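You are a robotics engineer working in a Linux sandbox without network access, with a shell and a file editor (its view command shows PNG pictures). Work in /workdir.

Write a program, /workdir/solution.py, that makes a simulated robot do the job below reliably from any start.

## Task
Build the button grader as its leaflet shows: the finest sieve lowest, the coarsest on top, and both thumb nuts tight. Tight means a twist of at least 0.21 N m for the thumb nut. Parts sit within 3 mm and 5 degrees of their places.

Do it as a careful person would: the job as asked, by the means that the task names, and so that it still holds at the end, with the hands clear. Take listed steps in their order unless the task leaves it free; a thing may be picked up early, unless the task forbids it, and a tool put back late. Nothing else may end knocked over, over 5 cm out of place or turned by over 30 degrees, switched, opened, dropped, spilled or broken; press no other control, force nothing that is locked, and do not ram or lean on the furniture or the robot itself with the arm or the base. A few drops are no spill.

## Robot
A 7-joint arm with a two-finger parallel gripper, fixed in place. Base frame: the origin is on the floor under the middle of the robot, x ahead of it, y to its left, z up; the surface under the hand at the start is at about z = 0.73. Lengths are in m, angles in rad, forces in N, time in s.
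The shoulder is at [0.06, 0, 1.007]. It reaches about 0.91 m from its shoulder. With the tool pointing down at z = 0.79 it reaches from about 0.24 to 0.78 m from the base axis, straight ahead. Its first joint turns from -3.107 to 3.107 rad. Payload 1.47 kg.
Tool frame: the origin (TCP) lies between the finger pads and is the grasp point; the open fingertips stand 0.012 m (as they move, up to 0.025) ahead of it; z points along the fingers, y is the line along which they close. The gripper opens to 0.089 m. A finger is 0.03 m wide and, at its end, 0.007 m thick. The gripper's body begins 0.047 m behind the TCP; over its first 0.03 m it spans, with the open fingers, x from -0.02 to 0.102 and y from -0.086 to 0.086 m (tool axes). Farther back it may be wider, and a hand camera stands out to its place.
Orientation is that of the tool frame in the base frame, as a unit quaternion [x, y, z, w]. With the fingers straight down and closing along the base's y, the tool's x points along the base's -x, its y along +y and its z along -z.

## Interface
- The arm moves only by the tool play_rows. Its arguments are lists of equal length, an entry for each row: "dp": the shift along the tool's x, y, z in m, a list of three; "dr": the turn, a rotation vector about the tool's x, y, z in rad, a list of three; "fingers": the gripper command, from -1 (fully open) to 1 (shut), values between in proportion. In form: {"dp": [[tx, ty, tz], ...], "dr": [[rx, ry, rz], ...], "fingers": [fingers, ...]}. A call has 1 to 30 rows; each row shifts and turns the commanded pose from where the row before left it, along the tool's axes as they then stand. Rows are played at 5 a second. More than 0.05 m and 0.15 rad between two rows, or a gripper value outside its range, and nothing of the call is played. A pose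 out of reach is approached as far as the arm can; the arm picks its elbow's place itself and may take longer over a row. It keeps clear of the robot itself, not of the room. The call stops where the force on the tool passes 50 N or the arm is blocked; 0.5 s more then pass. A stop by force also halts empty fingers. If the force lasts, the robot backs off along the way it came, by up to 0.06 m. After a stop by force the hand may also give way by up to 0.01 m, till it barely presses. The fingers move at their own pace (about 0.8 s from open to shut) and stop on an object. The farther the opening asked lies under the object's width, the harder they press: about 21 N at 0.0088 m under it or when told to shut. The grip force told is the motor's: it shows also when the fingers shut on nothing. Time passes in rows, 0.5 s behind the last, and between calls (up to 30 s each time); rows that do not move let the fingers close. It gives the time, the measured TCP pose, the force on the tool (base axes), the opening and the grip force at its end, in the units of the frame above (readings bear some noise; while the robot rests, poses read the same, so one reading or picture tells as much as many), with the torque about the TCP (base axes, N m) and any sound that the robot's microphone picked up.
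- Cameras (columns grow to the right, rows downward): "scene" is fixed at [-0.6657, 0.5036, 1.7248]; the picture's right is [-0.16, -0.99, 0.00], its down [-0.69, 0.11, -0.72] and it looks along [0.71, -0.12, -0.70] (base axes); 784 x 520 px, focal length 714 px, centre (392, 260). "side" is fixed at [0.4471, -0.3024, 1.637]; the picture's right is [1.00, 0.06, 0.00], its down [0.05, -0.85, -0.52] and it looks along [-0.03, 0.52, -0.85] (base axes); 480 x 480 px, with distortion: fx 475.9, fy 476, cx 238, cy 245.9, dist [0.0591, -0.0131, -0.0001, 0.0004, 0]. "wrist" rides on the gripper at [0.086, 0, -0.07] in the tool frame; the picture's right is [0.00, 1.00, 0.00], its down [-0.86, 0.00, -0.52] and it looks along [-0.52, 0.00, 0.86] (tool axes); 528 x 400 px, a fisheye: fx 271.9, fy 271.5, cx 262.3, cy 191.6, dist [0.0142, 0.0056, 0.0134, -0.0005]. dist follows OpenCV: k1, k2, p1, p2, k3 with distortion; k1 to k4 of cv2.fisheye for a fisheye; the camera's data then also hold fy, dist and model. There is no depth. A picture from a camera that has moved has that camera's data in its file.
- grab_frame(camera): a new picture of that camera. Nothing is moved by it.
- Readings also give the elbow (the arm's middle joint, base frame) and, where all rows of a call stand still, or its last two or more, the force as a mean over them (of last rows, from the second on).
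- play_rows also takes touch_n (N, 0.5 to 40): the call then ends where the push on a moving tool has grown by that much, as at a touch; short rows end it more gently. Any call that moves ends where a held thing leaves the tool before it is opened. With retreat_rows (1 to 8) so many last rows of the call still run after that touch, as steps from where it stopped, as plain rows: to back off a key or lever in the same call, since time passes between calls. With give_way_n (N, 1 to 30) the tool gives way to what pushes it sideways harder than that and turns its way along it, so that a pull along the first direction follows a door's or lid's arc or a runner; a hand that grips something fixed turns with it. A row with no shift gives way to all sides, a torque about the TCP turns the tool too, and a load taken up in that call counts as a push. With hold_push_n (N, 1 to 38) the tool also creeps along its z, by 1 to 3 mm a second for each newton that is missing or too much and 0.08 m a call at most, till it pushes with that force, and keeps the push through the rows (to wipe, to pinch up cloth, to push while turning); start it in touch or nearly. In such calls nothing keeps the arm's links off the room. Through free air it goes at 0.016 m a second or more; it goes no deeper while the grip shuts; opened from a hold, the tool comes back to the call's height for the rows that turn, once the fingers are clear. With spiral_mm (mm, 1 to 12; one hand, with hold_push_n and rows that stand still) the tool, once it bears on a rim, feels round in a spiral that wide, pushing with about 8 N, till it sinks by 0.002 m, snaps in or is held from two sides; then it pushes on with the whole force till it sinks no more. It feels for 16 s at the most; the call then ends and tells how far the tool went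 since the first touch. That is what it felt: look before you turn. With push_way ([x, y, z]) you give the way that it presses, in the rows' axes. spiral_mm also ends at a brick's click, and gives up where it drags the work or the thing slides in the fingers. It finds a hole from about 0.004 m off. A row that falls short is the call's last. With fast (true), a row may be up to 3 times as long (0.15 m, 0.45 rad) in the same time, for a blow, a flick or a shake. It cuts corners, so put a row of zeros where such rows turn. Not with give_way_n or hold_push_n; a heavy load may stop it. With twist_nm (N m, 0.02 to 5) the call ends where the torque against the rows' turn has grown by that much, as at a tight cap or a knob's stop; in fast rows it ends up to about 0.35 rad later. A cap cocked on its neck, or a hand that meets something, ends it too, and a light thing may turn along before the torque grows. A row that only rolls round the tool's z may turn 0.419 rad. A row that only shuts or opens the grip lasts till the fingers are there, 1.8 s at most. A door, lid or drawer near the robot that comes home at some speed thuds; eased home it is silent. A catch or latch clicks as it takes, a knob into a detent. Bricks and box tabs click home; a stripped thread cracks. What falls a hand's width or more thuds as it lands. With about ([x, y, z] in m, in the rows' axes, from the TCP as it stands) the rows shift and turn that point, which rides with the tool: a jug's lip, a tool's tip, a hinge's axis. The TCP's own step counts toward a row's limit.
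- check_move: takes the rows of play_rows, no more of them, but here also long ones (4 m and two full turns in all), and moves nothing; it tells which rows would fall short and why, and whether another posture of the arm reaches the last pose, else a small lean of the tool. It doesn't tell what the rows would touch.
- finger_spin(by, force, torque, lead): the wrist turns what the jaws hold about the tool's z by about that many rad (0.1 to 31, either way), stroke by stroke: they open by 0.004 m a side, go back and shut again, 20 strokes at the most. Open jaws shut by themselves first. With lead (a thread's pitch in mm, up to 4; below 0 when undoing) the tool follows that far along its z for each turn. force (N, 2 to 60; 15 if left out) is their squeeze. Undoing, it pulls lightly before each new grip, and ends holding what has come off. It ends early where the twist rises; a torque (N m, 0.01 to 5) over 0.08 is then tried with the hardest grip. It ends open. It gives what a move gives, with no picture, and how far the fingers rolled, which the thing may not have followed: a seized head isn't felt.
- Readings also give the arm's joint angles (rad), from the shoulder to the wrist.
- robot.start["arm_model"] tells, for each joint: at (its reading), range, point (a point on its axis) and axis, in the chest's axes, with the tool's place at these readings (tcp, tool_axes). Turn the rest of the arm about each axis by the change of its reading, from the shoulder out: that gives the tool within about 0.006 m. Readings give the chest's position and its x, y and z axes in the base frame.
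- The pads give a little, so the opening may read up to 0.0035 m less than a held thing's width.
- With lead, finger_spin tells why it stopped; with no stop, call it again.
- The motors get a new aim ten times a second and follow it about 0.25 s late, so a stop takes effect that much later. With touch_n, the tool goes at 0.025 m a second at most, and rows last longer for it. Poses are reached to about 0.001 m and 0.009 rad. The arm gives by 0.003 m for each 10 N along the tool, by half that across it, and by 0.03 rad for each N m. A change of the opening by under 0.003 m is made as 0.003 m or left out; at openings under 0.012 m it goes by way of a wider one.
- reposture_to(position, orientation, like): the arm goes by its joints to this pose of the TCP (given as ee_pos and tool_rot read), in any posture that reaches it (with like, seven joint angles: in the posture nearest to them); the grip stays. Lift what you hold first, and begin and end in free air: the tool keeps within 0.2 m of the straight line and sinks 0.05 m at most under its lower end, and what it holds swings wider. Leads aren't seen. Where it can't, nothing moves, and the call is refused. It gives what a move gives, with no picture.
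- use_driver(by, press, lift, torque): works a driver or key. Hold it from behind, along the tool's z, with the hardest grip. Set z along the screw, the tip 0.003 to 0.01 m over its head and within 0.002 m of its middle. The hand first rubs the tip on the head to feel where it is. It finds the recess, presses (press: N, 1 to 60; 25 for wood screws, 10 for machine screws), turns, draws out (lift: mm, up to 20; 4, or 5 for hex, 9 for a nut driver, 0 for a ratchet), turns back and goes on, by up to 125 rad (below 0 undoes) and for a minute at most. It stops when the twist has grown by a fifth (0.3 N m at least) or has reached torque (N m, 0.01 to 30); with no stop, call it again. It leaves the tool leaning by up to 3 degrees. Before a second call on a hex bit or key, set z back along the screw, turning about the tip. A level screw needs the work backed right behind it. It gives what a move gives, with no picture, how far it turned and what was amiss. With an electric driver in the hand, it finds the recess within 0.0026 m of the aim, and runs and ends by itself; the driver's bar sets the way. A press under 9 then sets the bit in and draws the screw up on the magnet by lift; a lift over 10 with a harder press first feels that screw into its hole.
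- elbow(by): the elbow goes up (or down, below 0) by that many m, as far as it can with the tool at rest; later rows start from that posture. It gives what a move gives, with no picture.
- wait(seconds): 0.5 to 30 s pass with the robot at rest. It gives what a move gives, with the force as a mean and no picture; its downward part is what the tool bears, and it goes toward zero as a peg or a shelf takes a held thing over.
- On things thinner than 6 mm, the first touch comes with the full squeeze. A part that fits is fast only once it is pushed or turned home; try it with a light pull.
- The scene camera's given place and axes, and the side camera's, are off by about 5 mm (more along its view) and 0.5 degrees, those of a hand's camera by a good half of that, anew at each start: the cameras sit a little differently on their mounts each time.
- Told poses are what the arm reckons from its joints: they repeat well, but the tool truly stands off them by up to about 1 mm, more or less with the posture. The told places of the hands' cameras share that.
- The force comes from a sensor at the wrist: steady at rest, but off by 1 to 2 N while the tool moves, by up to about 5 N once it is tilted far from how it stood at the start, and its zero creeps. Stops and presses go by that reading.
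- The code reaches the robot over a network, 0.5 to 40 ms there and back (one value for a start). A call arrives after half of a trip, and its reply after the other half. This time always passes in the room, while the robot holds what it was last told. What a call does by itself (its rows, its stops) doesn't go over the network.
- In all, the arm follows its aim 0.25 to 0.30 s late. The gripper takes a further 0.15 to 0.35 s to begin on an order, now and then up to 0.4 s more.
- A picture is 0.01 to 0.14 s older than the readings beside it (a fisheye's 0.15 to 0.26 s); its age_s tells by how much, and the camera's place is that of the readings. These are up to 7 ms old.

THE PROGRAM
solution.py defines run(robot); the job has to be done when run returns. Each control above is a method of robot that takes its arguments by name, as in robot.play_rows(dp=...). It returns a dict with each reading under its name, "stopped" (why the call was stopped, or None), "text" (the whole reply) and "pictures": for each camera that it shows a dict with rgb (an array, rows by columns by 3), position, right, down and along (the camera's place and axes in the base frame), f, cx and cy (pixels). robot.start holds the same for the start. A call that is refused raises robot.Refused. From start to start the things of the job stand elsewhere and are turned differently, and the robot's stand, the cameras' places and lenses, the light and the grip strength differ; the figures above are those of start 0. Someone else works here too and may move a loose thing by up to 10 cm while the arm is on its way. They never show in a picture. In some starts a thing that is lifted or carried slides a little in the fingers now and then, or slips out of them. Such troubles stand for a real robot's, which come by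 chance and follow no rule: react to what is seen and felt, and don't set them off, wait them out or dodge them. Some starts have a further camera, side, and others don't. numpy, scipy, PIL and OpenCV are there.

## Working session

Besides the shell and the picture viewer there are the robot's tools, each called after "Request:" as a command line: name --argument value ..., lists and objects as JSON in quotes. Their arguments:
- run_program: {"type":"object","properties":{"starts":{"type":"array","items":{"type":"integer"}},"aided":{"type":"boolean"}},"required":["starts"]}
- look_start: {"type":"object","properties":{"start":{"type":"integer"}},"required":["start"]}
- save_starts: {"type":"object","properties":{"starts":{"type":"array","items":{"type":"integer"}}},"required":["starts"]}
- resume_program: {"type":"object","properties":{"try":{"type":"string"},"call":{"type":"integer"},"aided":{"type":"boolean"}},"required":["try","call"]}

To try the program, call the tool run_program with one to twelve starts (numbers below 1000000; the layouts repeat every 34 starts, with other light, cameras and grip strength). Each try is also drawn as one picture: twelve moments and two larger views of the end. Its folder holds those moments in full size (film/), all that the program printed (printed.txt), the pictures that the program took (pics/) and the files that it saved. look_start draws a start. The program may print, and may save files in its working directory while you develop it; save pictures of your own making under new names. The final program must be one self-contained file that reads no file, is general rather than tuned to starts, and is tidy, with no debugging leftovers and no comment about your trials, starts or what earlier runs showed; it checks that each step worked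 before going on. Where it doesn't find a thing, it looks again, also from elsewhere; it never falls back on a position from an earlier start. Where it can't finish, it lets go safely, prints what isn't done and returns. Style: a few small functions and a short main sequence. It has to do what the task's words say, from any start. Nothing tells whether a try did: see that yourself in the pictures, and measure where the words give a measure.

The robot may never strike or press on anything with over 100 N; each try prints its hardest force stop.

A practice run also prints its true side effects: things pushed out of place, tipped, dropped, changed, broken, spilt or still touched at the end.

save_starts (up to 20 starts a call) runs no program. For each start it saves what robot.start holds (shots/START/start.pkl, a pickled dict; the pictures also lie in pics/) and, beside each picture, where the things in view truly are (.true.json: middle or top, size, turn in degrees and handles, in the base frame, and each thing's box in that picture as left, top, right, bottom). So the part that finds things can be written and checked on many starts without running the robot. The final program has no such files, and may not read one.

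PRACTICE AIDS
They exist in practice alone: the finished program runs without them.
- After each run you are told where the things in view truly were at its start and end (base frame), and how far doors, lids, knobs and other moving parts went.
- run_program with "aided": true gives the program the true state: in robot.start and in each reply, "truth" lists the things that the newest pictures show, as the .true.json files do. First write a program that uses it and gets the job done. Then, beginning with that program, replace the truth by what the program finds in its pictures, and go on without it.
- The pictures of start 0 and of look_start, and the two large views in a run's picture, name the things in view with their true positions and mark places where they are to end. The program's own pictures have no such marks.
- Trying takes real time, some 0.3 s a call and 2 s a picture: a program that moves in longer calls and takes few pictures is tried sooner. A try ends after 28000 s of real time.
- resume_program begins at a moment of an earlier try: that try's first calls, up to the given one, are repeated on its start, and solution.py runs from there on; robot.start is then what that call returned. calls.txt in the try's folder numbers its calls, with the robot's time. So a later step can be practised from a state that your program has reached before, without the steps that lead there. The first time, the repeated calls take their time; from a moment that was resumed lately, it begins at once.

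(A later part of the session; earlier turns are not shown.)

```bash
cd /workdir; ls; ls dev | head -80; wc -l src/*.py; cat src/p1_base.py
```

```text
dev
pics
runs
shots
solution.py
src
start0
a.png
aided1.py
all.txt
b.png
b1.py
b2.py
b3.py
build.py
c.png
c1.py
dbg.py
drag1.py
drop.py
e1.py
e2.py
ed.py
fix0.npy
g1.py
g1b.py
g2.py
g3.py
gather.py
geo.py
joints.pkl
lab.pkl
lg.sh
lib0.py
lib1.py
light.npy
mesh.pkl
mkres.py
mont.py
next1.py
o1.txt
o2.txt
probe.py
q1.py
q2.py
q3.py
q4.py
q5.py
q6.py
q7.py
q8.py
q9.py
qs.py
r1.py
r2.py
r3.py
r4.py
r5.py
r6.py
r7.py
r8.py
r9.py
res_tmp.py
s1.py
s2.py
s3.py
sc0.png
sc12.png
sc18.png
sc24.png
sc30.png
sc6.png
sets.py
solution_v038.py
solution_v052.py
src_v038
src_v052
st0.py
st1.py
stats.py
t1.py
t2.py
t3.py
t4.py
t5.py
t6.py
tq.py
  143 src/p1_base.py
  226 src/p2_vision.py
  181 src/p3_arm.py
  144 src/p4_world.py
  227 src/p5_find.py
  386 src/p6_handle.py
 1307 total
"""Builds the button grader: pan, sieves from fine to coarse, cover, clamp bar, collars and thumb nuts.

Things are found by matching their outlines to pictures of the wrist camera. Poses are 4 x 4 matrices in the base frame.
"""
import contextlib
import itertools

import cv2
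import numpy as np
from numpy.linalg import inv, norm
from scipy.spatial.transform import Rotation

X, Y, Z = np.eye(3)
MM, DEG = 0.001, np.pi / 180
ALONE = np.eye(4)
TABLE = 0.730
RANDOM = np.random.default_rng(0)


# ---------------------------------------------------------------- geometry

def pose(place=(0, 0, 0), turn=(0, 0, 0)):
    """One pose or many, from places and rotation vectors."""
    place, turn = np.broadcast_arrays(np.asarray(place, float), np.asarray(turn, float))
    frame = np.tile(np.eye(4), place.shape[:-1] + (1, 1))
    frame[..., :3, 3] = place
    frame[..., :3, :3] = Rotation.from_rotvec(turn.reshape(-1, 3).copy()).as_matrix().reshape(place.shape + (3,))
    return frame


def spin(angle, axis=Z):
    return pose(turn=np.multiply.outer(angle, axis))


def nudge(steps):
    return pose(steps[..., :3], steps[..., 3:6])


def at(frame):
    return frame[..., :3, 3]


def moved(frame, points):
    return points @ np.swapaxes(frame[..., :3, :3], -1, -2) + frame[..., None, :3, 3]


def grid(*axes):
    return np.stack(np.meshgrid(*axes, indexing="ij"), -1).reshape(-1, len(axes))


def wrap(angle):
    return (angle + np.pi) % (2 * np.pi) - np.pi


def ramp(value, zero, one):
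    return np.clip((value - zero) / (one - zero), 0, 1)


class Shape:
    """A rigid body of tubes (bore, radius, bottom, top, x) and boxes (half length, half width, bottom, top), in mm."""

    def __init__(self, tubes=(), boxes=()):
        self.tubes, self.boxes = np.reshape(tubes, (-1, 5)) * MM, np.reshape(boxes, (-1, 4)) * MM
        lines = []
        for bore, radius, bottom, top, x in self.tubes:
            for r, z in itertools.product([bore, radius] if bore else [radius], [bottom, top]):
                angle = np.linspace(0, 2 * np.pi, int(np.clip(r / MM * 2, 12, 40)) + 1)
                r /= np.cos(angle[1] / 2)
                lines.append(np.stack([x + r * np.cos(angle), r * np.sin(angle), z + 0 * angle], 1))
        for length, width, bottom, top in self.boxes:
            for a, b in itertools.combinations(grid([-length, length], [-width, width], [bottom, top]), 2):
                if np.count_nonzero(a != b) == 1:
                    lines.append(np.linspace(a, b, int(np.clip(norm(a - b) / (8 * MM), 2, 24)) + 1))
        self.points = np.vstack([(line[1:] + line[:-1]) / 2 for line in lines])
        self.steps = np.vstack([line[1:] - line[:-1] for line in lines])
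        flanks = []
        for _, radius, bottom, top, x in self.tubes:
            count = int(np.clip((top - bottom) / (4 * MM), 1, 12))
            step = (top - bottom) / count
            flanks += [(x, side * radius, bottom + (k + 0.5) * step, step) for k in range(count) for side in (-1, 1)]
        self.flanks = np.reshape(flanks, (-1, 4))
        self.size, self.dots = norm(self.points, axis=1).max(), np.pad(self.points, [(0, 0), (0, 1)])

    def outline(self, eyes):
        """For each eye: points on the creases and the silhouette, the edge's piece at each, and which are in sight."""
        x, radius, z, step = self.flanks.T
        dx, dy = eyes[:, :1] - x, eyes[:, 1:2]
        angle = np.arctan2(dy, dx) + np.arccos(np.clip(radius / np.hypot(dx, dy), -1, 1))
        flank = np.stack([x + radius * np.cos(angle), radius * np.sin(angle), z + 0 * angle], -1)
        points = np.concatenate([np.broadcast_to(self.points, (len(eyes),) + self.points.shape), flank], 1)
        steps = np.vstack([self.steps, np.outer(step, Z)])
        return points, steps, ~self.blocks(points, eyes[:, None])

    def blocks(self, points, eyes, skin=0.15 * MM):
        """Whether the body stands between the points and the eyes."""
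        px, py, pz = np.moveaxis(points, -1, 0).astype(np.float32)
        dx, dy, dz = np.moveaxis(eyes - points + 1e-9, -1, 0).astype(np.float32)

        def span(start, way, low, high):
            a, b = (float(low + skin) - start) / way, (float(high - skin) - start) / way
            return np.maximum(np.minimum(a, b), 0), np.maximum(a, b)

        blocked = np.zeros(dx.shape, bool)
        for bore, radius, bottom, top, x in self.tubes.tolist():
            first, last = span(pz, dz, bottom, top)
            nearest = np.clip(-((px - x) * dx + py * dy) / (dx * dx + dy * dy), first, last)
            entry, leaving, least = ((px - x + t * dx) ** 2 + (py + t * dy) ** 2 for t in (first, last, nearest))
            blocked |= (last > first) & (least < (radius - skin) ** 2) & (np.maximum(entry, leaving) > (bore + skin) ** 2)
        for length, width, bottom, top in self.boxes:
            first, last = zip(span(px, dx, -length, length), span(py, dy, -width, width), span(pz, dz, bottom, top))
            blocked |= np.min(last, 0) > np.max(first, 0)
        return blocked

    def distance(self, points):
        """From the body, with its bores filled, to the points; below zero inside."""
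        x, y, z = np.moveaxis(points, -1, 0)
        solids = [(np.hypot(x - middle, y) - radius, bottom, top) for _, radius, bottom, top, middle in self.tubes]
        solids += [(np.maximum(abs(x) - length, abs(y) - width), bottom, top) for length, width, bottom, top in self.boxes]
        gaps = [(aside, np.maximum(bottom - z, z - top)) for aside, bottom, top in solids]
        return np.min([np.where((a > 0) & (b > 0), np.hypot(a, b), np.maximum(a, b)) for a, b in gaps], 0)


# Origins: the middle of each loose part, the middle of the base's and the board's underside, the middle of the leaflet's foot.
POST = 74
RING = [(47.7, 50, -7, 14, 0), (41.6, 47.2, -14, -6, 0)]
SIEVE = Shape(RING)
PAN = Shape(RING + [(0, 46, -13, -12, 0)])
COVER = Shape([(0, 50, -7, -3.7, 0), (0, 47.2, -14, -7, 0), (0, 15.5, -3.7, 13.6, 0)])
BAR = Shape([(0, 4.4, 6.9, 7, x) for x in (-POST, POST)], [(90, 13, -7, 7)])
COLLAR = Shape([(4.6, 11, -8, 8, 0)])
NUT = Shape([(0, 14.6, -4.3, 9.2, 0), (4.4, 7.5, -10, -4.3, 0)])
BASE = Shape([(48, 53, 13.3, 20.3, 0)] + [(0, 7.5, 13.3, 171, x) for x in (-POST, POST)]
             + [(0, 4, 171, 214, x) for x in (-POST, POST)], [(95, 62.5, 0, 13.3)])
BOARD = Shape(boxes=[(420, 160, 0, 9)])
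LEAFLET = Shape(boxes=[(210, 1, 6, 306)])
REST = Shape(boxes=[(7, 22, -19, -7)])


def fingertip(opening):
    """How far the fingertips stand ahead of the TCP."""
    return np.interp(opening, [0, 0.018, 0.031, 0.044, 0.067, 0.089], [0.024, 0.025, 0.0245, 0.0234, 0.0192, 0.012])
```

```bash
cd /workdir; cat src/p3*.py src/p4*.py
```

```text
# ---------------------------------------------------------------- the arm

SHOULDER = np.array([0.06, 0, 1.007])
CAMERA = np.array([0.086, 0, -0.07])
TURNS = np.arange(24) * 15 * DEG
WRIST = moved(spin(TURNS[::2]), np.array([[0.085, 0, -0.247], [0.115, 0, -0.34]])).reshape(-1, 3)  # wherever the elbow may be


class Trouble(Exception):
    """A step didn't work, and may be tried again."""


class Lost(Exception):
    """The job can't be finished."""


def tool(yaw, lean=0.0, place=(0, 0, 0)):
    """Fingers down and the camera looking along yaw; a lean above zero lowers the camera."""
    return pose(place) @ spin(yaw) @ np.diag([-1.0, 1, -1, 1]) @ spin(lean, -Y)


def lifted(frame, height):
    return pose(np.multiply.outer(height, Z)) @ frame


def sidestep(frame, step):
    """The frame shifted along x and y, and turned round the vertical by a way measured at the studs."""
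    turned = spin(step[2] / (POST * MM)) @ frame
    turned[:3, 3] = at(frame) + [*step[:2], 0]
    return turned


def tilt(frame):
    return np.arccos(np.clip(frame[..., 2, 2], -1, 1))


def bearing(places):
    return np.arctan2(places[..., 1], places[..., 0] - SHOULDER[0])


def attitude(hands):
    """The hand's lean as a level rotation vector, and its roll from the middle of the last joint's range."""
    axis = np.cross(-Z, hands[..., :3, 2])
    lean = axis / (norm(axis, axis=-1, keepdims=True) + 1e-9) * (np.pi - tilt(hands))[..., None]
    upright = pose(turn=-lean) @ hands
    return lean, wrap(np.arctan2(upright[..., 1, 0], upright[..., 0, 0]) - bearing(at(hands)))


def reachable(hands):
    """Whether the arm gets there with its elbow up, neither stretched nor folded, and with its wrist bent downward."""
    way = hands[..., :3, 2]
    wrist = at(hands) - 0.247 * way - SHOULDER
    stretch, out = np.hypot((wrist * way).sum(-1), norm(np.cross(wrist, way), axis=-1) - 0.076), norm(wrist[..., :2], axis=-1)
    forearm = np.arccos(np.clip((0.0346 + stretch ** 2) / (0.702 * stretch), -1, 1)) - np.arctan2(wrist[..., 2], out - 0.076) + 0.22
    bend = np.arctan2(-way[..., 2], (way * wrist)[..., :2].sum(-1) / out) - forearm
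    return (stretch < 0.638) & (stretch > 0.175) & (bend > 0.22) & (abs(attitude(hands)[1]) < 2.7)


def between(start, end, step):
    """Poses after start, up to end; the hand turns the way that its last joint can."""
    (lean, roll), places = attitude(np.array([start, end])), at(np.array([start, end]))
    yaw = roll + bearing(places) - np.pi
    if abs(wrap(yaw[1] - yaw[0])) < 0.3:
        yaw[1] = yaw[0] + wrap(yaw[1] - yaw[0])
    count = int(max(norm(places[1] - places[0]) / step, (abs(yaw[1] - yaw[0]) + norm(lean[1] - lean[0])) / 0.14)) + 1
    place, lean, yaw = (np.linspace(*ends, count + 1)[1:] for ends in (places, lean, yaw))
    return pose(place, lean) @ tool(yaw)


def hand_spheres(opening):
    """Spheres (x, y, z, radius) in the tool frame that stand for the fingers, the gripper, the camera and the wrist."""
    tip, half = fingertip(opening) / MM, opening / 2 / MM
    side = [(x, half + y, tip - z, 0) for x in (-15, -7.5, 0, 7.5, 15) for y, z in [(0, 0), (7, 0), (13, 8), (0, 17), (13, 19), (13, 30)]]
    side += [(x, half + 10, tip - 50, 9) for x in (-9, 9)] + [(x, y, -50, 3) for x in (-17, 27) for y in (8, 25, 42)]
    side += [(0, half + 21, tip - 60, 10), (0, 42 + 0.7 * half, -46 - 0.3 * half, 13), (0, 45 + 0.5 * half, -75, 15),
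             (5, 11, -70, 25), (5, 30, -70, 25), (0, 20, -100, 32), (-45, 8, -97, 17), (92, 6, -83, 19)]
    middle = [(0, 0, z, 44) for z in (-140, -180, -220, -260)] + [(-42, 0, -122, 26), (68, 0, -102, 11), (50, 0, -114, 11)]
    return np.vstack([side, np.multiply(side, [1, -1, 1, 1]), middle]) * MM


class Arm:
    def __init__(self, robot):
        self.robot, self.state = robot, robot.start
        self.aim, self.fingers = self.hand, -1.0

    @property
    def hand(self):
        return pose(self.state["ee_pos"], Rotation.from_quat(self.state["tool_rot"]).as_rotvec())

    @property
    def opening(self):
        return self.state["width"]

    def call(self, control, **arguments):
        try:
            return getattr(self.robot, control)(**arguments)
        except self.robot.Refused as refusal:
            raise Trouble(f"the robot refused a move ({refusal})") from refusal

    def rows(self, poses):
        steps = inv([self.aim, *poses[:-1]]) @ poses
        turns = Rotation.from_matrix(steps[:, :3, :3]).as_rotvec()
        return {"dp": at(steps).tolist(), "dr": turns.tolist(), "fingers": [self.fingers] * len(poses)}

    def can_follow(self, poses):
        few = poses[np.unique(np.linspace(0, len(poses) - 1, 30).round().astype(int))]
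        return not self.call("check_move", **self.rows(few)).get("would fall short")

    def play(self, poses, **options):
        """Follows the poses; tells whether it came to the last one."""
        for first in range(0, len(poses), 30):
            batch = np.array(poses[first:first + 30])
            self.state, self.aim = self.call("play_rows", **self.rows(batch), **options), batch[-1]
            miss = norm(at(self.hand) - at(self.aim))
            if self.state["stopped"] or miss > 1.8 * MM:
                self.aim = self.hand
            if self.state["stopped"] or miss > 8 * MM:
                return False
        return True

    def move(self, goal, step=0.03, **options):
        return self.play([*between(self.aim, goal, step), goal], **options)

    def ease(self, goal):
        """A slow move that must not meet anything."""
        if not self.move(goal, 0.005, touch_n=6):
            raise Trouble(self.state["stopped"] or "the arm fell short")

    def trim(self, goal):
        """Small moves till the hand reads as at the goal."""
        self.ease(goal)
        for _ in range(3):
            if norm((at(self.hand) - at(goal))[:2]) > 0.5 * MM:
                self.aim = self.hand
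                self.ease(goal)

    def press(self, force, rows, wiggle=0.0, **options):
        """Creeps straight down till the hand pushes with the force; with wiggle, it circles out that far and back."""
        share = np.linspace(0, 1, rows)
        steps = np.cos(np.outer(share, [20, 20, 45]) - [0, np.pi / 2, 0]) * np.interp(share, [0, 0.8, 1], [0, wiggle, 0])[:, None]
        poses = [sidestep(self.aim, step * [1, 1, 0.25]) for step in steps]
        self.play(poses, hold_push_n=force, push_way=(-Z @ self.aim[:3, :3]).tolist(), **options)
        self.aim = self.hand

    def rub(self):
        """What pushes the hand sideways, along x and y and round the vertical (as a force at the studs)."""
        return np.r_[self.state["ft_force"][:2], self.state["moment"][2] / (POST * MM)]

    def peck(self, depth, calm):
        """Lifts a part that has caught on a stud, shifts it at random and away from what rubs, and lowers it again by touch."""
        self.play([sidestep(lifted(self.aim, 2 * MM), RANDOM.normal(size=3) * [0.4, 0.4, 0.25] * MM)] * 3)
        self.play([sidestep(self.hand, np.clip((self.rub() - calm) / 4, -0.7, 0.7) * MM)] * 2)
        self.move(lifted(self.aim, -depth - 2 * MM), 0.003, touch_n=3)

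    def grip(self, opening):
        self.fingers = float(np.clip(1 - opening / 0.0444, -1, 1))
        self.play([self.aim] * 3)

    def right_elbow(self):
        """Long moves let the elbow drift sideways; this brings it back up, by steps that hardly move the hand."""
        for _ in range(3):
            joints = np.array(self.state["joint angles"])
            if joints[5] < 0:  # a wrist that has flipped over swings wide on its way back
                self.move(lifted(self.aim, 1.15 - self.aim[2, 3]))
                joints = np.array([bearing(at(self.aim)), 0, 0, 1.8, 0, 1.4, 0])
            elif abs(joints[2]) > 0.4:
                joints[:5:2] += ([bearing(at(self.aim)), 0, 0] - joints[:5:2]) * min(1, 0.8 / abs(joints[2]))
            else:
                return
            with contextlib.suppress(Trouble):
                self.state = self.call("reposture_to", position=self.state["ee_pos"], orientation=self.state["tool_rot"], like=joints.tolist())
                self.aim = self.hand

    def spin(self, **options):
        self.state = self.call("finger_spin", **options)
        self.aim, self.fingers = self.hand, 1 - self.opening / 0.0444

    def picture(self):
        return Picture(self.call("grab_frame", camera="wrist")["pictures"]["wrist"], self.hand, self.opening)


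# ---------------------------------------------------------------- the things on the table

class Thing:
    """Its seat is its place in the finished grader, in the base's axes, and it meets the grader a way (entry) above that."""

    def __init__(self, name, shape, colour=None, seat=(0, 0, 0), entry=0):
        self.name, self.shape, self.colour = name, shape, colour
        self.seat, self.entry = pose(np.multiply(seat, MM)), entry * MM
        self.pose, self.placed, self.not_at = None, False, []
        self.tries = self.misses = 0  # goes at it so far, and grasps that have failed in a row
        self.keyed = self.label_seen = False  # a keyed part's label is to face the front

    def hope(self, place):
        """A place counts for less each time that the thing has turned out not to be there."""
        return 3.0 ** -sum(norm(place - wrong) < 0.025 for wrong in self.not_at)


def leaflet_parts():
    """The parts in the leaflet's order; the sieves go from the 10 mm mesh to the 25 mm mesh."""
    sieves = enumerate(["blue", "green", "yellow", "orange", "red"])
    return [Thing("catch pan", PAN, "white", (0, 0, 30), 7),
            *(Thing(colour + " sieve", SIEVE, colour, (0, 0, 51 + 21 * k), 7) for k, colour in sieves),
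            Thing("cover", COVER, "black", (0, 0, 156), 7),
            Thing("clamp bar", BAR, None, (0, 0, 178), 43),
            *(Thing(side + " collar", COLLAR, "white", (x, 0, 193), 29) for side, x in [("right", POST), ("left", -POST)]),
            *(Thing(side + " thumb nut", NUT, "brass", (x, 0, 211), 13) for side, x in [("right", POST), ("left", -POST)])]


class Bench:
    """The arm, where the things are known to be, and what the hand holds."""

    def __init__(self, robot):
        self.arm, self.parts = Arm(robot), leaflet_parts()
        self.base, self.board, self.leaflet = Thing("base", BASE), Thing("board", BOARD), Thing("leaflet", LEAFLET)
        self.rests = [Thing("rest", REST), Thing("rest", REST)]  # the bar waits on them
        self.held = self.grip = None  # the held part, and the hand's pose in that part's axes

    def things(self, but=()):
        everything = [self.base, self.board, self.leaflet, *self.rests, *self.parts]
        return [thing for thing in everything if thing.pose is not None and thing is not self.held and thing not in but]

    def screens(self, but=()):
        """What may hide a thing from the camera."""
        screens = [(thing.shape, thing.pose) for thing in self.things([self.board, *self.rests, *but])]
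        return screens + [(self.held.shape, self.arm.hand @ inv(self.grip))] if self.held and self.held not in but else screens

    def clearance(self, frames, spheres, but=()):
        """For each frame: the least gap from its spheres to the table, the things and the bounds of the work space."""
        points = moved(frames, spheres[:, :3])
        gaps = np.minimum(points[..., 2] - TABLE, 1.45 - points[..., 2])
        if self.board.pose is not None:
            gaps = np.minimum(gaps, 0.63 - abs(moved(inv(self.board.pose), points)[..., 0]))
        for thing in self.things(but):
            near = norm(points - at(thing.pose), axis=-1) < thing.shape.size + 0.07
            gaps[near] = np.minimum(gaps[near], thing.shape.distance(moved(inv(thing.pose), points[near])))
        return (gaps - spheres[:, 3]).min(-1)

    def room(self, points, but=()):
        """How far each point is from the nearest thing that stands on the board or the table."""
        return np.min([thing.shape.distance(moved(inv(thing.pose), points)) for thing in self.things([self.board, *but])], 0)

    def wrist_room(self, hands):
        """For each pose of the hand: the least gap that the wrist and the forearm leave to the things."""
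        return self.room(moved(hands, WRIST)).min(-1) - 0.048

    def reaches(self, hands):
        return reachable(hands) & (self.wrist_room(hands) > 6 * MM)

    def load(self):
        """The spheres of the hand and of what it holds."""
        spheres = hand_spheres(self.arm.opening)
        if self.held:
            spheres = np.vstack([spheres, np.pad(moved(inv(self.grip), self.held.shape.points[::2]), [(0, 0), (0, 1)])])
        return spheres

    def ground(self, place):
        on_board = self.board.shape.distance(moved(inv(self.board.pose), (place * [1, 1, 0] + Z * TABLE)[None]))[0] < 1e-4
        return TABLE + on_board * BOARD.boxes[0, 3]


def routes(bench, start, goal):
    """Corners of ways to the goal: up, across to a via point, up or down there, across and down. Low and short ways first."""
    front = at(bench.base.pose @ pose([0, -0.13, 0]))
    inward = [SHOULDER + (at(end) - SHOULDER) * 0.8 for end in (start, goal)]
    found = []
    for height, via, turned in itertools.product(np.arange(0.8, 1.13, 0.025), [at(goal), at(start), front, *inward], [goal, start]):
        first, second = (max(end[2, 3], height) for end in (start, goal))
        corners = np.array([start, start, turned, turned, goal, goal])
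        corners[2:4, :2, 3], corners[1:5, 2, 3] = via[:2], [first, first, second, second]
        legs = norm(np.diff(at(corners), axis=0), axis=1)
        found.append((legs @ (1 + 8 * (corners[1:, 2, 3] - TABLE) * bool(bench.held)) + 0.01 * height, corners))
    return [corners for _, corners in sorted(found, key=lambda entry: entry[0])]


def plan_way(bench, goal, checks=6):
    """The rows of a free way to the goal, or None."""
    arm, spheres, tried = bench.arm, bench.load(), set()
    margin = min(9 * MM, *(bench.clearance(np.array([arm.aim, goal]), spheres) - MM))
    wrist_margin = min(3 * MM, bench.wrist_room(arm.aim) - MM)
    for corners in routes(bench, arm.aim, goal):
        key = corners.round(4).tobytes()
        if key in tried or not reachable(corners[2:]).all():
            continue
        tried.add(key)
        legs = [(a, b) for a, b in zip(corners, corners[1:]) if not np.allclose(a, b)] or [(goal, goal)]
        level = [between(a, b, 0.012) for a, b in legs if not np.allclose(a[:2], b[:2])]
        if all((bench.clearance(leg, spheres) > 10 * MM).all() for leg in level):
            rows = np.vstack([[*between(a, b, 0.035), b] for a, b in legs])
            if (bench.clearance(rows, spheres) > margin).all() and (bench.wrist_room(rows) > wrist_margin).all():
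                if arm.can_follow(rows):
                    return rows
                checks -= 1
                if not checks:
                    break
    return None


def travel(bench, goals, **options):
    """Goes to one of the first goals that has a free way; tells which."""
    if not bench.held and bench.clearance(bench.arm.aim[None], bench.load())[0] > 45 * MM:
        bench.arm.right_elbow()
    for number in [k for k in (0, 1, 2, 3, 4, 5, 6, 9, 13, 20, 30, 45, 70) if k < len(goals)]:
        rows = plan_way(bench, goals[number])
        if rows is not None:
            if not bench.arm.play(rows, **options):
                raise Trouble(bench.arm.state["stopped"] or "the arm fell short")
            return number
    raise Trouble("no free way")


def look(bench, target, offset):
    """A picture of the target, from as near to the offset as the hand can get."""
    count = 4000
    eyes = target + offset + RANDOM.normal(size=(count, 3)) * RANDOM.uniform(0, 0.1, (count, 1))
    lean = RANDOM.uniform(-35, 25, count) * DEG
    hands = tool(RANDOM.uniform(-np.pi, np.pi, count), lean, eyes) @ pose(-CAMERA)
    x, y, z = (moved(inv(hands), target[None])[:, 0] - CAMERA).T
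    cost = norm(eyes - target - offset, axis=1) / 0.02 + abs(attitude(hands)[1] - attitude(bench.arm.aim)[1]) / 2 + abs(lean)
    good = np.flatnonzero(reachable(hands) & (abs(np.arctan2(-x, z) - 20 * DEG) < 9 * DEG) & (abs(y / z) < 0.5) & (z > 0.13))
    good = good[(bench.clearance(hands[good], bench.load()) > 20 * MM) & (bench.wrist_room(hands[good]) > 20 * MM)]
    travel(bench, hands[good[np.argsort(cost[good])]])
    return bench.arm.picture()
```

```bash
cd /workdir; cat src/p6*.py
```

```text
# ---------------------------------------------------------------- taking and placing

THREAD = 7.3 * MM  # a thumb nut's way from the start of its thread to the collar
HOME = 2.5 * MM  # a part that stops lower than this over its seat has gone home
TIGHT = 0.21  # N m
PADS = pose(0.018 * Z)  # where shut fingers hold a thing, in the tool frame
WIDTH = {SIEVE: 5.4 * MM, PAN: 5.4 * MM, COVER: 31 * MM, BAR: 26 * MM, COLLAR: 22 * MM, NUT: 29.5 * MM}


def grasps(shape):
    """Grips on a part, and the hand's pose while the fingers close: a ring tips up into a hand that leans to reach it."""
    if shape in (SIEVE, PAN):
        point, choices = (0, -47.3, -2), (TURNS, [0, 180], [0, 10, 18, 26], [0], [0], [0])
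    elif shape is COVER:
        point, choices = (0, 0, 0), (TURNS, [0], [0], np.arange(-36, 37, 12), [0], [0, -3])
    elif shape is BAR:
        point, choices = (0, 0, -4), ([0, np.pi], [0], [0], [0], [0, -20, 20], [0, -3])
    else:
        point, choices = (0, 0, 3 * (shape is NUT)), (TURNS, [0], [0], np.arange(-170, 180, 10), [-8, -4, 0, 4, 8], [-1, 1, 3, 5, 8])
    turn, flip, lean, pitch, aside, depth = grid(*choices).T
    if shape is COVER:
        depth -= np.maximum(15 * abs(np.sin(pitch * DEG)) - 3, 0)
    tips = spin(turn) @ pose(np.multiply(point, MM))
    hand = tool(flip * DEG, pitch * DEG) @ pose(np.stack([-aside * MM, 0 * aside, depth * MM - fingertip(WIDTH[shape])], 1))
    return tips @ hand, tips @ spin(lean * DEG, X) @ hand


def pad_contact(shape, grips):
    """The share of a small part's widest flank that lies on the finger pads."""
    x, _, z = np.moveaxis(moved(inv(grips), np.outer(np.linspace(*shape.tubes[0, 2:4], 15), Z)), -1, 0)
    return ((abs(x) < 13.5 * MM) & (z < fingertip(WIDTH[shape]) - MM)).mean(-1)


def standing(shape, grips):
    """To put a part down: the hand's lean, the part's tilt at that, the TCP's height, and how far the part then falls."""
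    wanted = np.arctan2(-grips[..., 2, 0], -grips[..., 2, 2])
    lean = np.clip(wanted, -60 * DEG, 25 * DEG)
    spheres = hand_spheres(WIDTH[shape] + 0.01)
    part = -moved(tool(0, lean) @ inv(grips), shape.points)[..., 2].min(-1)
    hand = MM - (moved(tool(0, lean), spheres[:, :3])[..., 2] - spheres[:, 3]).min(-1)
    return lean, abs(wanted - lean), np.maximum(part, hand), np.maximum(hand - part, 0)


def square(shape, grips):
    """Whether a part sits straight and deep enough in the fingers to go on the grader."""
    return (tilt(grips) > 165 * DEG) & (moved(inv(grips), shape.points)[..., 2].min(-1) < fingertip(WIDTH[shape]) - 4 * MM)


def approach(part):
    """How far in front of its seat the part stops for a look; rings go between the posts, and the bar would hide them."""
    return [0.125, 0] if part.shape in (PAN, SIEVE, COVER) else [0.085] if part.shape is BAR else [0]


def seat_turns(bench, part, grip, margin=7 * MM):
    """The turns about the part's axis at which the hand can put it on the grader, best first."""
    turns = TURNS[:1] if part.keyed else TURNS[::12] if part.shape is BAR else TURNS
    hands = bench.base.pose @ part.seat @ spin(turns) @ grip
    spheres, above = hand_spheres(WIDTH[part.shape] + 0.02), lifted(hands, part.entry + 0.02)
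    room = np.minimum(bench.clearance(above, spheres, [part]), bench.clearance(lifted(hands, 0.015), spheres, [part]))
    front = pose(-approach(part)[0] * bench.base.pose[:3, 1]) @ above
    good = reachable(np.array([hands, above, front])).all(0) & (room > margin) & square(part.shape, grip)
    good &= part.label_seen or not part.keyed
    behind = at(inv(bench.base.pose) @ hands)[:, 1] / 0.05
    return turns[good][np.argsort((abs(attitude(hands)[1]) / 3 + behind)[good])]


def plan_grasp(bench, part):
    """Grasps that are free and in reach, best first, as (grip, hand, opening); one that can't go on the grader stands it up."""
    shape, (grips, closing) = part.shape, grasps(part.shape)
    hands = part.pose @ closing
    if shape is COLLAR:
        grips, hands = np.vstack([grips, grips]), np.vstack([hands, part.pose @ spin(np.pi, Y) @ closing])
    contact = pad_contact(shape, grips) if shape.size < 0.03 else np.ones(len(grips))
    good = (tilt(hands) > 115 * DEG) & (contact > 0.45) & bench.reaches(hands) & reachable(lifted(hands, 0.05))
    grips, hands, contact = grips[good], hands[good], contact[good]
    _, askew, _, fall = standing(shape, grips)
    cost = (np.pi - tilt(hands)) * 2 + abs(attitude(hands)[1]) * 0.3 - 3 * contact + askew * 5 + fall * 600
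    cost += 10 * ~square(shape, grips) + (np.pi - tilt(grips)) + 40 * abs(at(inv(grips))[:, 0]) + RANDOM.uniform(0, part.tries / 4, len(cost))
    options = []
    for slack in 0.02, 0.007:
        opening = WIDTH[shape] + slack
        spheres = np.vstack([hand_spheres(opening), hand_spheres(WIDTH[shape])[:30]])
        gap = bench.clearance(hands, spheres, [part])
        room = bench.clearance(hands @ pose(-0.015 * Z), spheres, [part])
        total = cost + 2 * ramp(gap, 3 * MM, MM) + 2 * ramp(room, 15 * MM, 3 * MM) + 1.5 * (slack < 0.01)
        options += [(total[k], grips[k], hands[k], opening) for k in np.flatnonzero((gap > 1.2 * MM) & (room > 3 * MM))]
    options = sorted(options, key=lambda option: option[0])[:100]
    if part.keyed:
        options.sort(key=lambda option: not len(seat_turns(bench, part, option[1], 13 * MM)))
    return [option[1:] for option in options]


def close_on(bench, part, options):
    """Goes to the part, checks that it is still there, and shuts the fingers on it."""
    arm = bench.arm
    arm.grip(WIDTH[part.shape] + 0.03)
    grip, hand, opening = options[travel(bench, [hand @ pose(-0.055 * Z) for _, hand, _ in options])]
    pictures, screens, spread = [arm.picture()], bench.screens([part]), np.array([2 * MM, 2 * MM, 0.5 * MM, 0, 0, 0])
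    found = search(part.shape, part.colour, [part.pose], spread, pictures, screens, rounds=6, coarse=2.0)
    if quality(part.shape, part.colour, found, pictures, screens) < 0.7 * CLEAR[part.shape]:
        raise Trouble("it has moved")
    shift = pose(at(polish([(part.shape, ALONE)], found, spread / 4, pictures, screens)) - at(part.pose))
    hand, part.pose = shift @ hand, shift @ part.pose
    arm.grip(opening)
    if not arm.move(hand @ pose(-0.025 * Z), 0.015) or not arm.move(hand, 0.005, touch_n=5):
        if norm(at(arm.hand) - at(hand)) > 3 * MM:
            raise Trouble("the fingers met something")
    missed = pose(at(arm.hand) - at(hand))
    arm.grip(0)
    bench.held, bench.grip = part, grip @ pose((inv(hand) @ missed @ hand)[:3, 3] * [1, 0, 1])
    if not holding(bench):
        part.not_at.append(at(part.pose))
        raise Trouble("the fingers didn't get it")


def holding(bench):
    return bench.held is not None and bench.arm.fingers == 1 and abs(bench.arm.opening - WIDTH[bench.held.shape]) < 3.5 * MM


def measure_grip(bench, picture):
    """Where the held part sits in the fingers now; it may have slid along them or downward."""
    part, shape, pads = bench.held, bench.held.shape, bench.arm.hand @ PADS
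    if not holding(bench):
        raise Trouble("it slipped out of the fingers")
    offset = inv(bench.grip @ PADS)
    spread = np.array([1.5 if shape.size > 0.03 else 0.3, 0.7, 1, 0.3 / shape.size, 1 / shape.size, 0.3 / shape.size]) * MM
    slides = pose(np.multiply.outer(np.arange(-2, 19, 1.5) * MM, [pads[:3, 2], -Z]).reshape(-1, 3)) @ pads
    found = search(shape, part.colour, slides, spread, [picture], (), 9, 2.0, offset)
    if quality(shape, part.colour, found @ offset, [picture]) < 0.7 * CLEAR[shape]:
        raise Trouble("it sits askew in the fingers")
    found = polish([(shape, offset)], found, spread / 2, [picture]) @ offset
    if part.keyed:
        found = found @ spin(mesh_turn(found, [picture]))
    bench.grip = inv(found) @ bench.arm.hand


def pick(bench, part, options):
    arm = bench.arm
    part.misses += 1
    close_on(bench, part, options)
    arm.ease(lifted(arm.aim, 0.04 + (part.entry if on_stud(bench, part) else 0)))
    measure_grip(bench, arm.picture())
    part.misses = 0


def let_go(bench):
    """Opens the fingers a little and draws the hand back."""
    arm, part = bench.arm, bench.held
    if part:
        part.pose, bench.held = arm.hand @ inv(bench.grip), None
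        arm.grip(WIDTH[part.shape] + 0.014)
    arm.move(arm.aim @ pose(-0.015 * Z), 0.008)
    arm.move(lifted(arm.aim, 0.04), 0.02)


def set_down(bench):
    """Stands the held part on a free spot of the board, as upright as the hand can lean."""
    arm, part = bench.arm, bench.held
    lean, _, height, _ = standing(part.shape, bench.grip)
    spots = bench.board.pose @ pose(grid(np.arange(-0.36, 0.37, 0.03), np.arange(-0.09, 0.1, 0.03), [BOARD.boxes[0, 3]]))
    room = bench.room(at(spots) + 0.008 * Z)
    spots, room = (values[room > part.shape.size + 0.015] for values in (spots, room))
    number, turn = grid(np.arange(len(spots)), TURNS).T
    number, hands = number.astype(int), tool(turn, lean)
    middle = at(hands @ inv(bench.grip)) * [1, 1, 0]
    hands = pose(at(spots)[number] - middle + Z * height) @ hands
    cost = norm(at(hands) - at(arm.aim), axis=1) * 3 + abs(attitude(hands)[1]) / 2 + 4 * ramp(room[number] - part.shape.size, 0.06, 0.015)
    cost += 10 * ramp(norm(at(hands) - SHOULDER, axis=1), 0.65, 0.75)
    good = bench.reaches(hands) & (bench.clearance(hands, bench.load(), [bench.board]) > 8 * MM)
    hands = hands[good][np.argsort(cost[good])]
    hand = hands[travel(bench, lifted(hands, 0.025))]
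    arm.move(lifted(hand, -6 * MM), 0.004, touch_n=3)
    let_go(bench)


def hemmed_in(bench, part):
    """Whether the part has come to lie beside the grader or another thing."""
    beside = norm(at(inv(bench.base.pose) @ part.pose)[:2]) > 0.055 and part.pose[2, 3] < TABLE + 0.08
    return beside and bench.room(moved(part.pose, part.shape.points), [part]).min() < 0.05


def slides(bench, part):
    """Level ways that bring the part no nearer to anything, and end on the board; those that gain most room first."""
    ways = np.linspace(0, [far * way for far in np.arange(0.04, 0.23, 0.03) for way in spin(TURNS)[:, :3, 0]], 12, axis=1)
    room = bench.room(moved(part.pose, part.shape.points[::2]) + ways[:, :, None], [part]).min(2)
    inside = (abs(moved(inv(bench.board.pose), at(part.pose) + ways[:, -1]))[:, :2] < BOARD.boxes[0, :2] - 0.04).all(1)
    merit = np.minimum(room[:, -1], 0.07) - 0.1 * norm(ways[:, -1], axis=1) + 3 * np.minimum(room.min(1) - np.minimum(room[:, 0], 0), 0)
    return ways[inside][np.argsort(-merit[inside])]


def draw_out(bench, part):
    """Sets the shut fingers on the middle of a part that is hemmed in, and slides it into the open."""
    arm, spheres = bench.arm, hand_spheres(0)
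    turn, lean = grid(TURNS, np.arange(-50, 31, 10) * DEG).T
    hands = tool(turn, lean, at(part.pose)) @ pose(np.outer(np.sign(lean), -0.015 * X) - fingertip(0) * Z)
    hands = hands[np.argsort(abs(lean) + abs(attitude(hands)[1]) / 6)]
    part.misses = 0
    arm.grip(0)
    for way in slides(bench, part)[:20]:
        course = pose([*way, 0.03 * Z, 0.06 * Z])[:, None] @ hands
        good = (bench.reaches(course) & (bench.clearance(course, spheres, [part, bench.board]) > 5 * MM)).all(0)
        if good.any():
            hand = hands[good][travel(bench, lifted(hands[good], 0.06))]
            arm.move(lifted(hand, -0.012), 0.004, touch_n=3)
            arm.play(pose(np.linspace(0, way[-1], 30)) @ arm.aim, touch_n=15, hold_push_n=5, push_way=(-Z @ hand[:3, :3]).tolist())
            arm.aim, part.pose = arm.hand, pose(way[-1]) @ part.pose
            return arm.move(lifted(arm.aim, 0.07), 0.02)
    raise Trouble("there is no room to take it")


def lower(bench, part, turn):
    """Lowers the held part onto its seat by touch; where it lands on a rim, it is tried a little to each side."""
    arm, start = bench.arm, THREAD if part.shape is NUT else 0
    seat, rim = lifted(bench.base.pose @ part.seat @ spin(turn), start), part.entry - start
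    ways = [(seat @ spin(angle * DEG))[:3, 0] * far for far in (1.3 * MM, 2.6 * MM) for angle in (0, 180, 60, 240, 120, 300)]

    def left():
        return (arm.hand - seat @ bench.grip)[2, 3]

    for shift in [0 * X, *ways]:
        arm.trim(pose(shift + (rim + 4 * MM) * Z) @ seat @ bench.grip)
        arm.play([arm.aim] * 2)
        calm = arm.rub()
        arm.move(lifted(arm.aim, -left() - 3 * MM), 0.003, touch_n=3)
        if holding(bench) and left() > rim - 3 * MM and part.shape is BAR:
            arm.press(3, 30, wiggle=3 * MM)
        elif holding(bench) and left() > rim - 3 * MM and part.shape in (COLLAR, NUT):
            arm.press(4, 2, spiral_mm=4)
        for count in range(25 if part.shape in (BAR, COLLAR) else 2):
            if holding(bench) and HOME < left() < rim - 3 * MM:
                arm.peck(left() + 3 * MM, calm) if part.shape in (BAR, COLLAR) else arm.press(6 + 4 * count, 20)
        if left() > HOME or not holding(bench):
            measure_grip(bench, arm.picture())
        if left() <= HOME:
            return
        arm.move(lifted(arm.aim, rim + 4 * MM - left()), 0.005)
    raise Trouble("it doesn't go onto its seat")


def put_on(bench, part, turn):
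    """Brings the held part over its seat and lowers it."""
    arm = bench.arm
    for front, care in zip(approach(part), [{}, {"touch_n": 6}]):
        travel(bench, [bench.base.pose @ pose([0, -front, part.entry + 0.014]) @ part.seat @ spin(turn) @ bench.grip], **care)
        picture = arm.picture()
        measure_grip(bench, picture)
        find_grader(bench, [picture])
    lower(bench, part, turn)


def tighten(bench):
    """Takes the held nut squarely from above, spins it down, gives it a last firm turn and proves that it holds the twist."""
    arm, nut = bench.arm, at(bench.arm.hand @ inv(bench.grip))
    bench.grip = tool(attitude(arm.aim)[1] + bearing(at(arm.aim)) - np.pi, 0, Z * 0.0205)
    start = pose(nut) @ bench.grip
    arm.grip(WIDTH[NUT] + 0.012)
    arm.trim(start)
    for _ in range(8):
        arm.spin(by=25, torque=1.4 * TIGHT, lead=1.25)
        if arm.state["stopped"] or start[2, 3] - arm.hand[2, 3] > THREAD + 4 * MM:
            break
    arm.spin(by=3, torque=1.7 * TIGHT)
    arm.spin(by=3, torque=1.2 * TIGHT, lead=1.25)
    if "torque" not in (arm.state["stopped"] or ""):
        raise Trouble(arm.state["stopped"] or "it turns without getting tight")


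def on_stud(bench, part):
    """Whether the part is threaded on its stud, however far down."""
    off = at(inv(bench.base.pose @ part.seat) @ part.pose)
    return part.shape in (BAR, COLLAR, NUT) and norm(off[:2]) < 5 * MM and off[2] < part.entry - 3 * MM and tilt(part.pose) < 30 * DEG


def seated(bench, part):
    off = inv(bench.base.pose @ part.seat) @ part.pose
    turned = part.keyed and not (part.label_seen and abs(np.arctan2(off[1, 0], off[0, 0])) < 4 * DEG)
    if part.shape in (BAR, COLLAR, NUT):
        return on_stud(bench, part) and abs(off[2, 3]) < 3.5 * MM
    return norm(at(off)[:2]) < 2.7 * MM and abs(off[2, 3]) < 2.7 * MM and tilt(off) < 2.5 * DEG and not turned


def confirm(bench, part):
    """One more picture, with the hand drawn back, shows whether the part has stayed where the fingers left it."""
    pictures, screens, spread = [bench.arm.picture()], bench.screens([part]), freedom(part.shape, 2 * MM)
    if on_stud(bench, part):
        part.pose, spread = level(part.pose), spread * [1, 1, 0, 0, 0, 1]
    found = search(part.shape, part.colour, [part.pose], spread, pictures, screens, 8, 2.0)
    found = polish([(part.shape, ALONE)], found, spread / 2, pictures, screens)
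    part.pose = found @ spin(mesh_turn(found, pictures)) if part.keyed else found
    find_grader(bench, pictures)
    return quality(part.shape, part.colour, part.pose, pictures, screens) > 0.7 * CLEAR[part.shape] and seated(bench, part)


def recover(bench, part):
    """Frees the hand: a part that it still holds is put down on the board, or else right below. A lost part is sought afresh."""
    arm = bench.arm
    if holding(bench):
        try:
            return set_down(bench)
        except Trouble:
            if holding(bench):
                arm.move(lifted(arm.aim, -0.3), 0.005, touch_n=4)
    if bench.held or arm.aim[2, 3] < 0.85:
        let_go(bench)
    if part.pose is not None and part.shape is not BAR and not on_stud(bench, part):
        part.pose = None


def attempt(bench, part):
    """One go at a part; tells whether it is on its seat afterwards."""
    locate(bench, part)
    if part.shape is not NUT and seated(bench, part):
        return True
    options = plan_grasp(bench, part)
    if (not options or part.misses > 1) and hemmed_in(bench, part):
        draw_out(bench, part)
        survey(bench, overview(bench))
        return False
    if part.shape is NUT and on_stud(bench, part):
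        close_on(bench, part, options)
    else:
        pick(bench, part, options)
        turns = seat_turns(bench, part, bench.grip)
        if not len(turns):
            set_down(bench)
            return False
        put_on(bench, part, turns[0])
    if part.shape is NUT:
        tighten(bench)
    let_go(bench)
    return confirm(bench, part)


def install(bench, part):
    for part.tries in range(12):
        try:
            if attempt(bench, part):
                part.placed = True
                return
        except Trouble as trouble:
            print(f"{part.name}: {trouble}")
            recover(bench, part)
    raise Lost("it can't be brought to its seat")


def lean_of_stack(bench, cover):
    """How far the cover sits off its place, in the base's axes."""
    pictures, spread = [bench.arm.picture()], np.array([4 * MM, 4 * MM, 0, 0, 0, 0])
    find_grader(bench, pictures)
    screens, home = bench.screens([cover]), bench.base.pose @ cover.seat
    found = search(COVER, cover.colour, [home], spread, pictures, screens)
    cover.pose = polish([(COVER, ALONE)], found, spread / 2, pictures, screens)
    if quality(COVER, cover.colour, cover.pose, pictures, screens) < 0.7 * CLEAR[COVER]:
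        raise Trouble("the cover isn't to be seen on the stack")
    return at(inv(home) @ cover.pose)


def straighten(bench):
    """The rings have some play: where the stack has come to lean, the cover's knob is taken past the bar and centred."""
    arm, cover = bench.arm, next(part for part in bench.parts if part.shape is COVER)
    grips = cover.seat @ tool(TURNS[::12], 0, (fingertip(WIDTH[COVER]) + 5 * MM) * Z)
    for _ in range(4):
        arm.grip(WIDTH[COVER] + 0.02)
        grip = grips[travel(bench, lifted(bench.base.pose @ grips, 0.06))]
        lean = lean_of_stack(bench, cover)
        if norm(lean) < 2 * MM:
            return
        if arm.move(bench.base.pose @ pose(lean * X) @ grip, 0.005, touch_n=6):
            arm.grip(0)
            arm.move(bench.base.pose @ grip, 0.002, touch_n=10)
    arm.grip(WIDTH[COVER] + 0.02)
    raise Lost("the stack still leans")


def run(robot):
    bench = Bench(robot)
    try:
        get_bearings(bench)
        for part in bench.parts:
            install(bench, part)
            print(f"{part.name}: in place")
        straighten(bench)
        print("The grader is built.")
    except (Trouble, Lost) as reason:
        print(f"Stopped, as {reason}. Not done:", ", ".join(part.name for part in bench.parts if not part.placed) or "a straight stack")
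    bench.arm.move(lifted(bench.arm.aim, max(1.06 - bench.arm.aim[2, 3], 0.01)))
```

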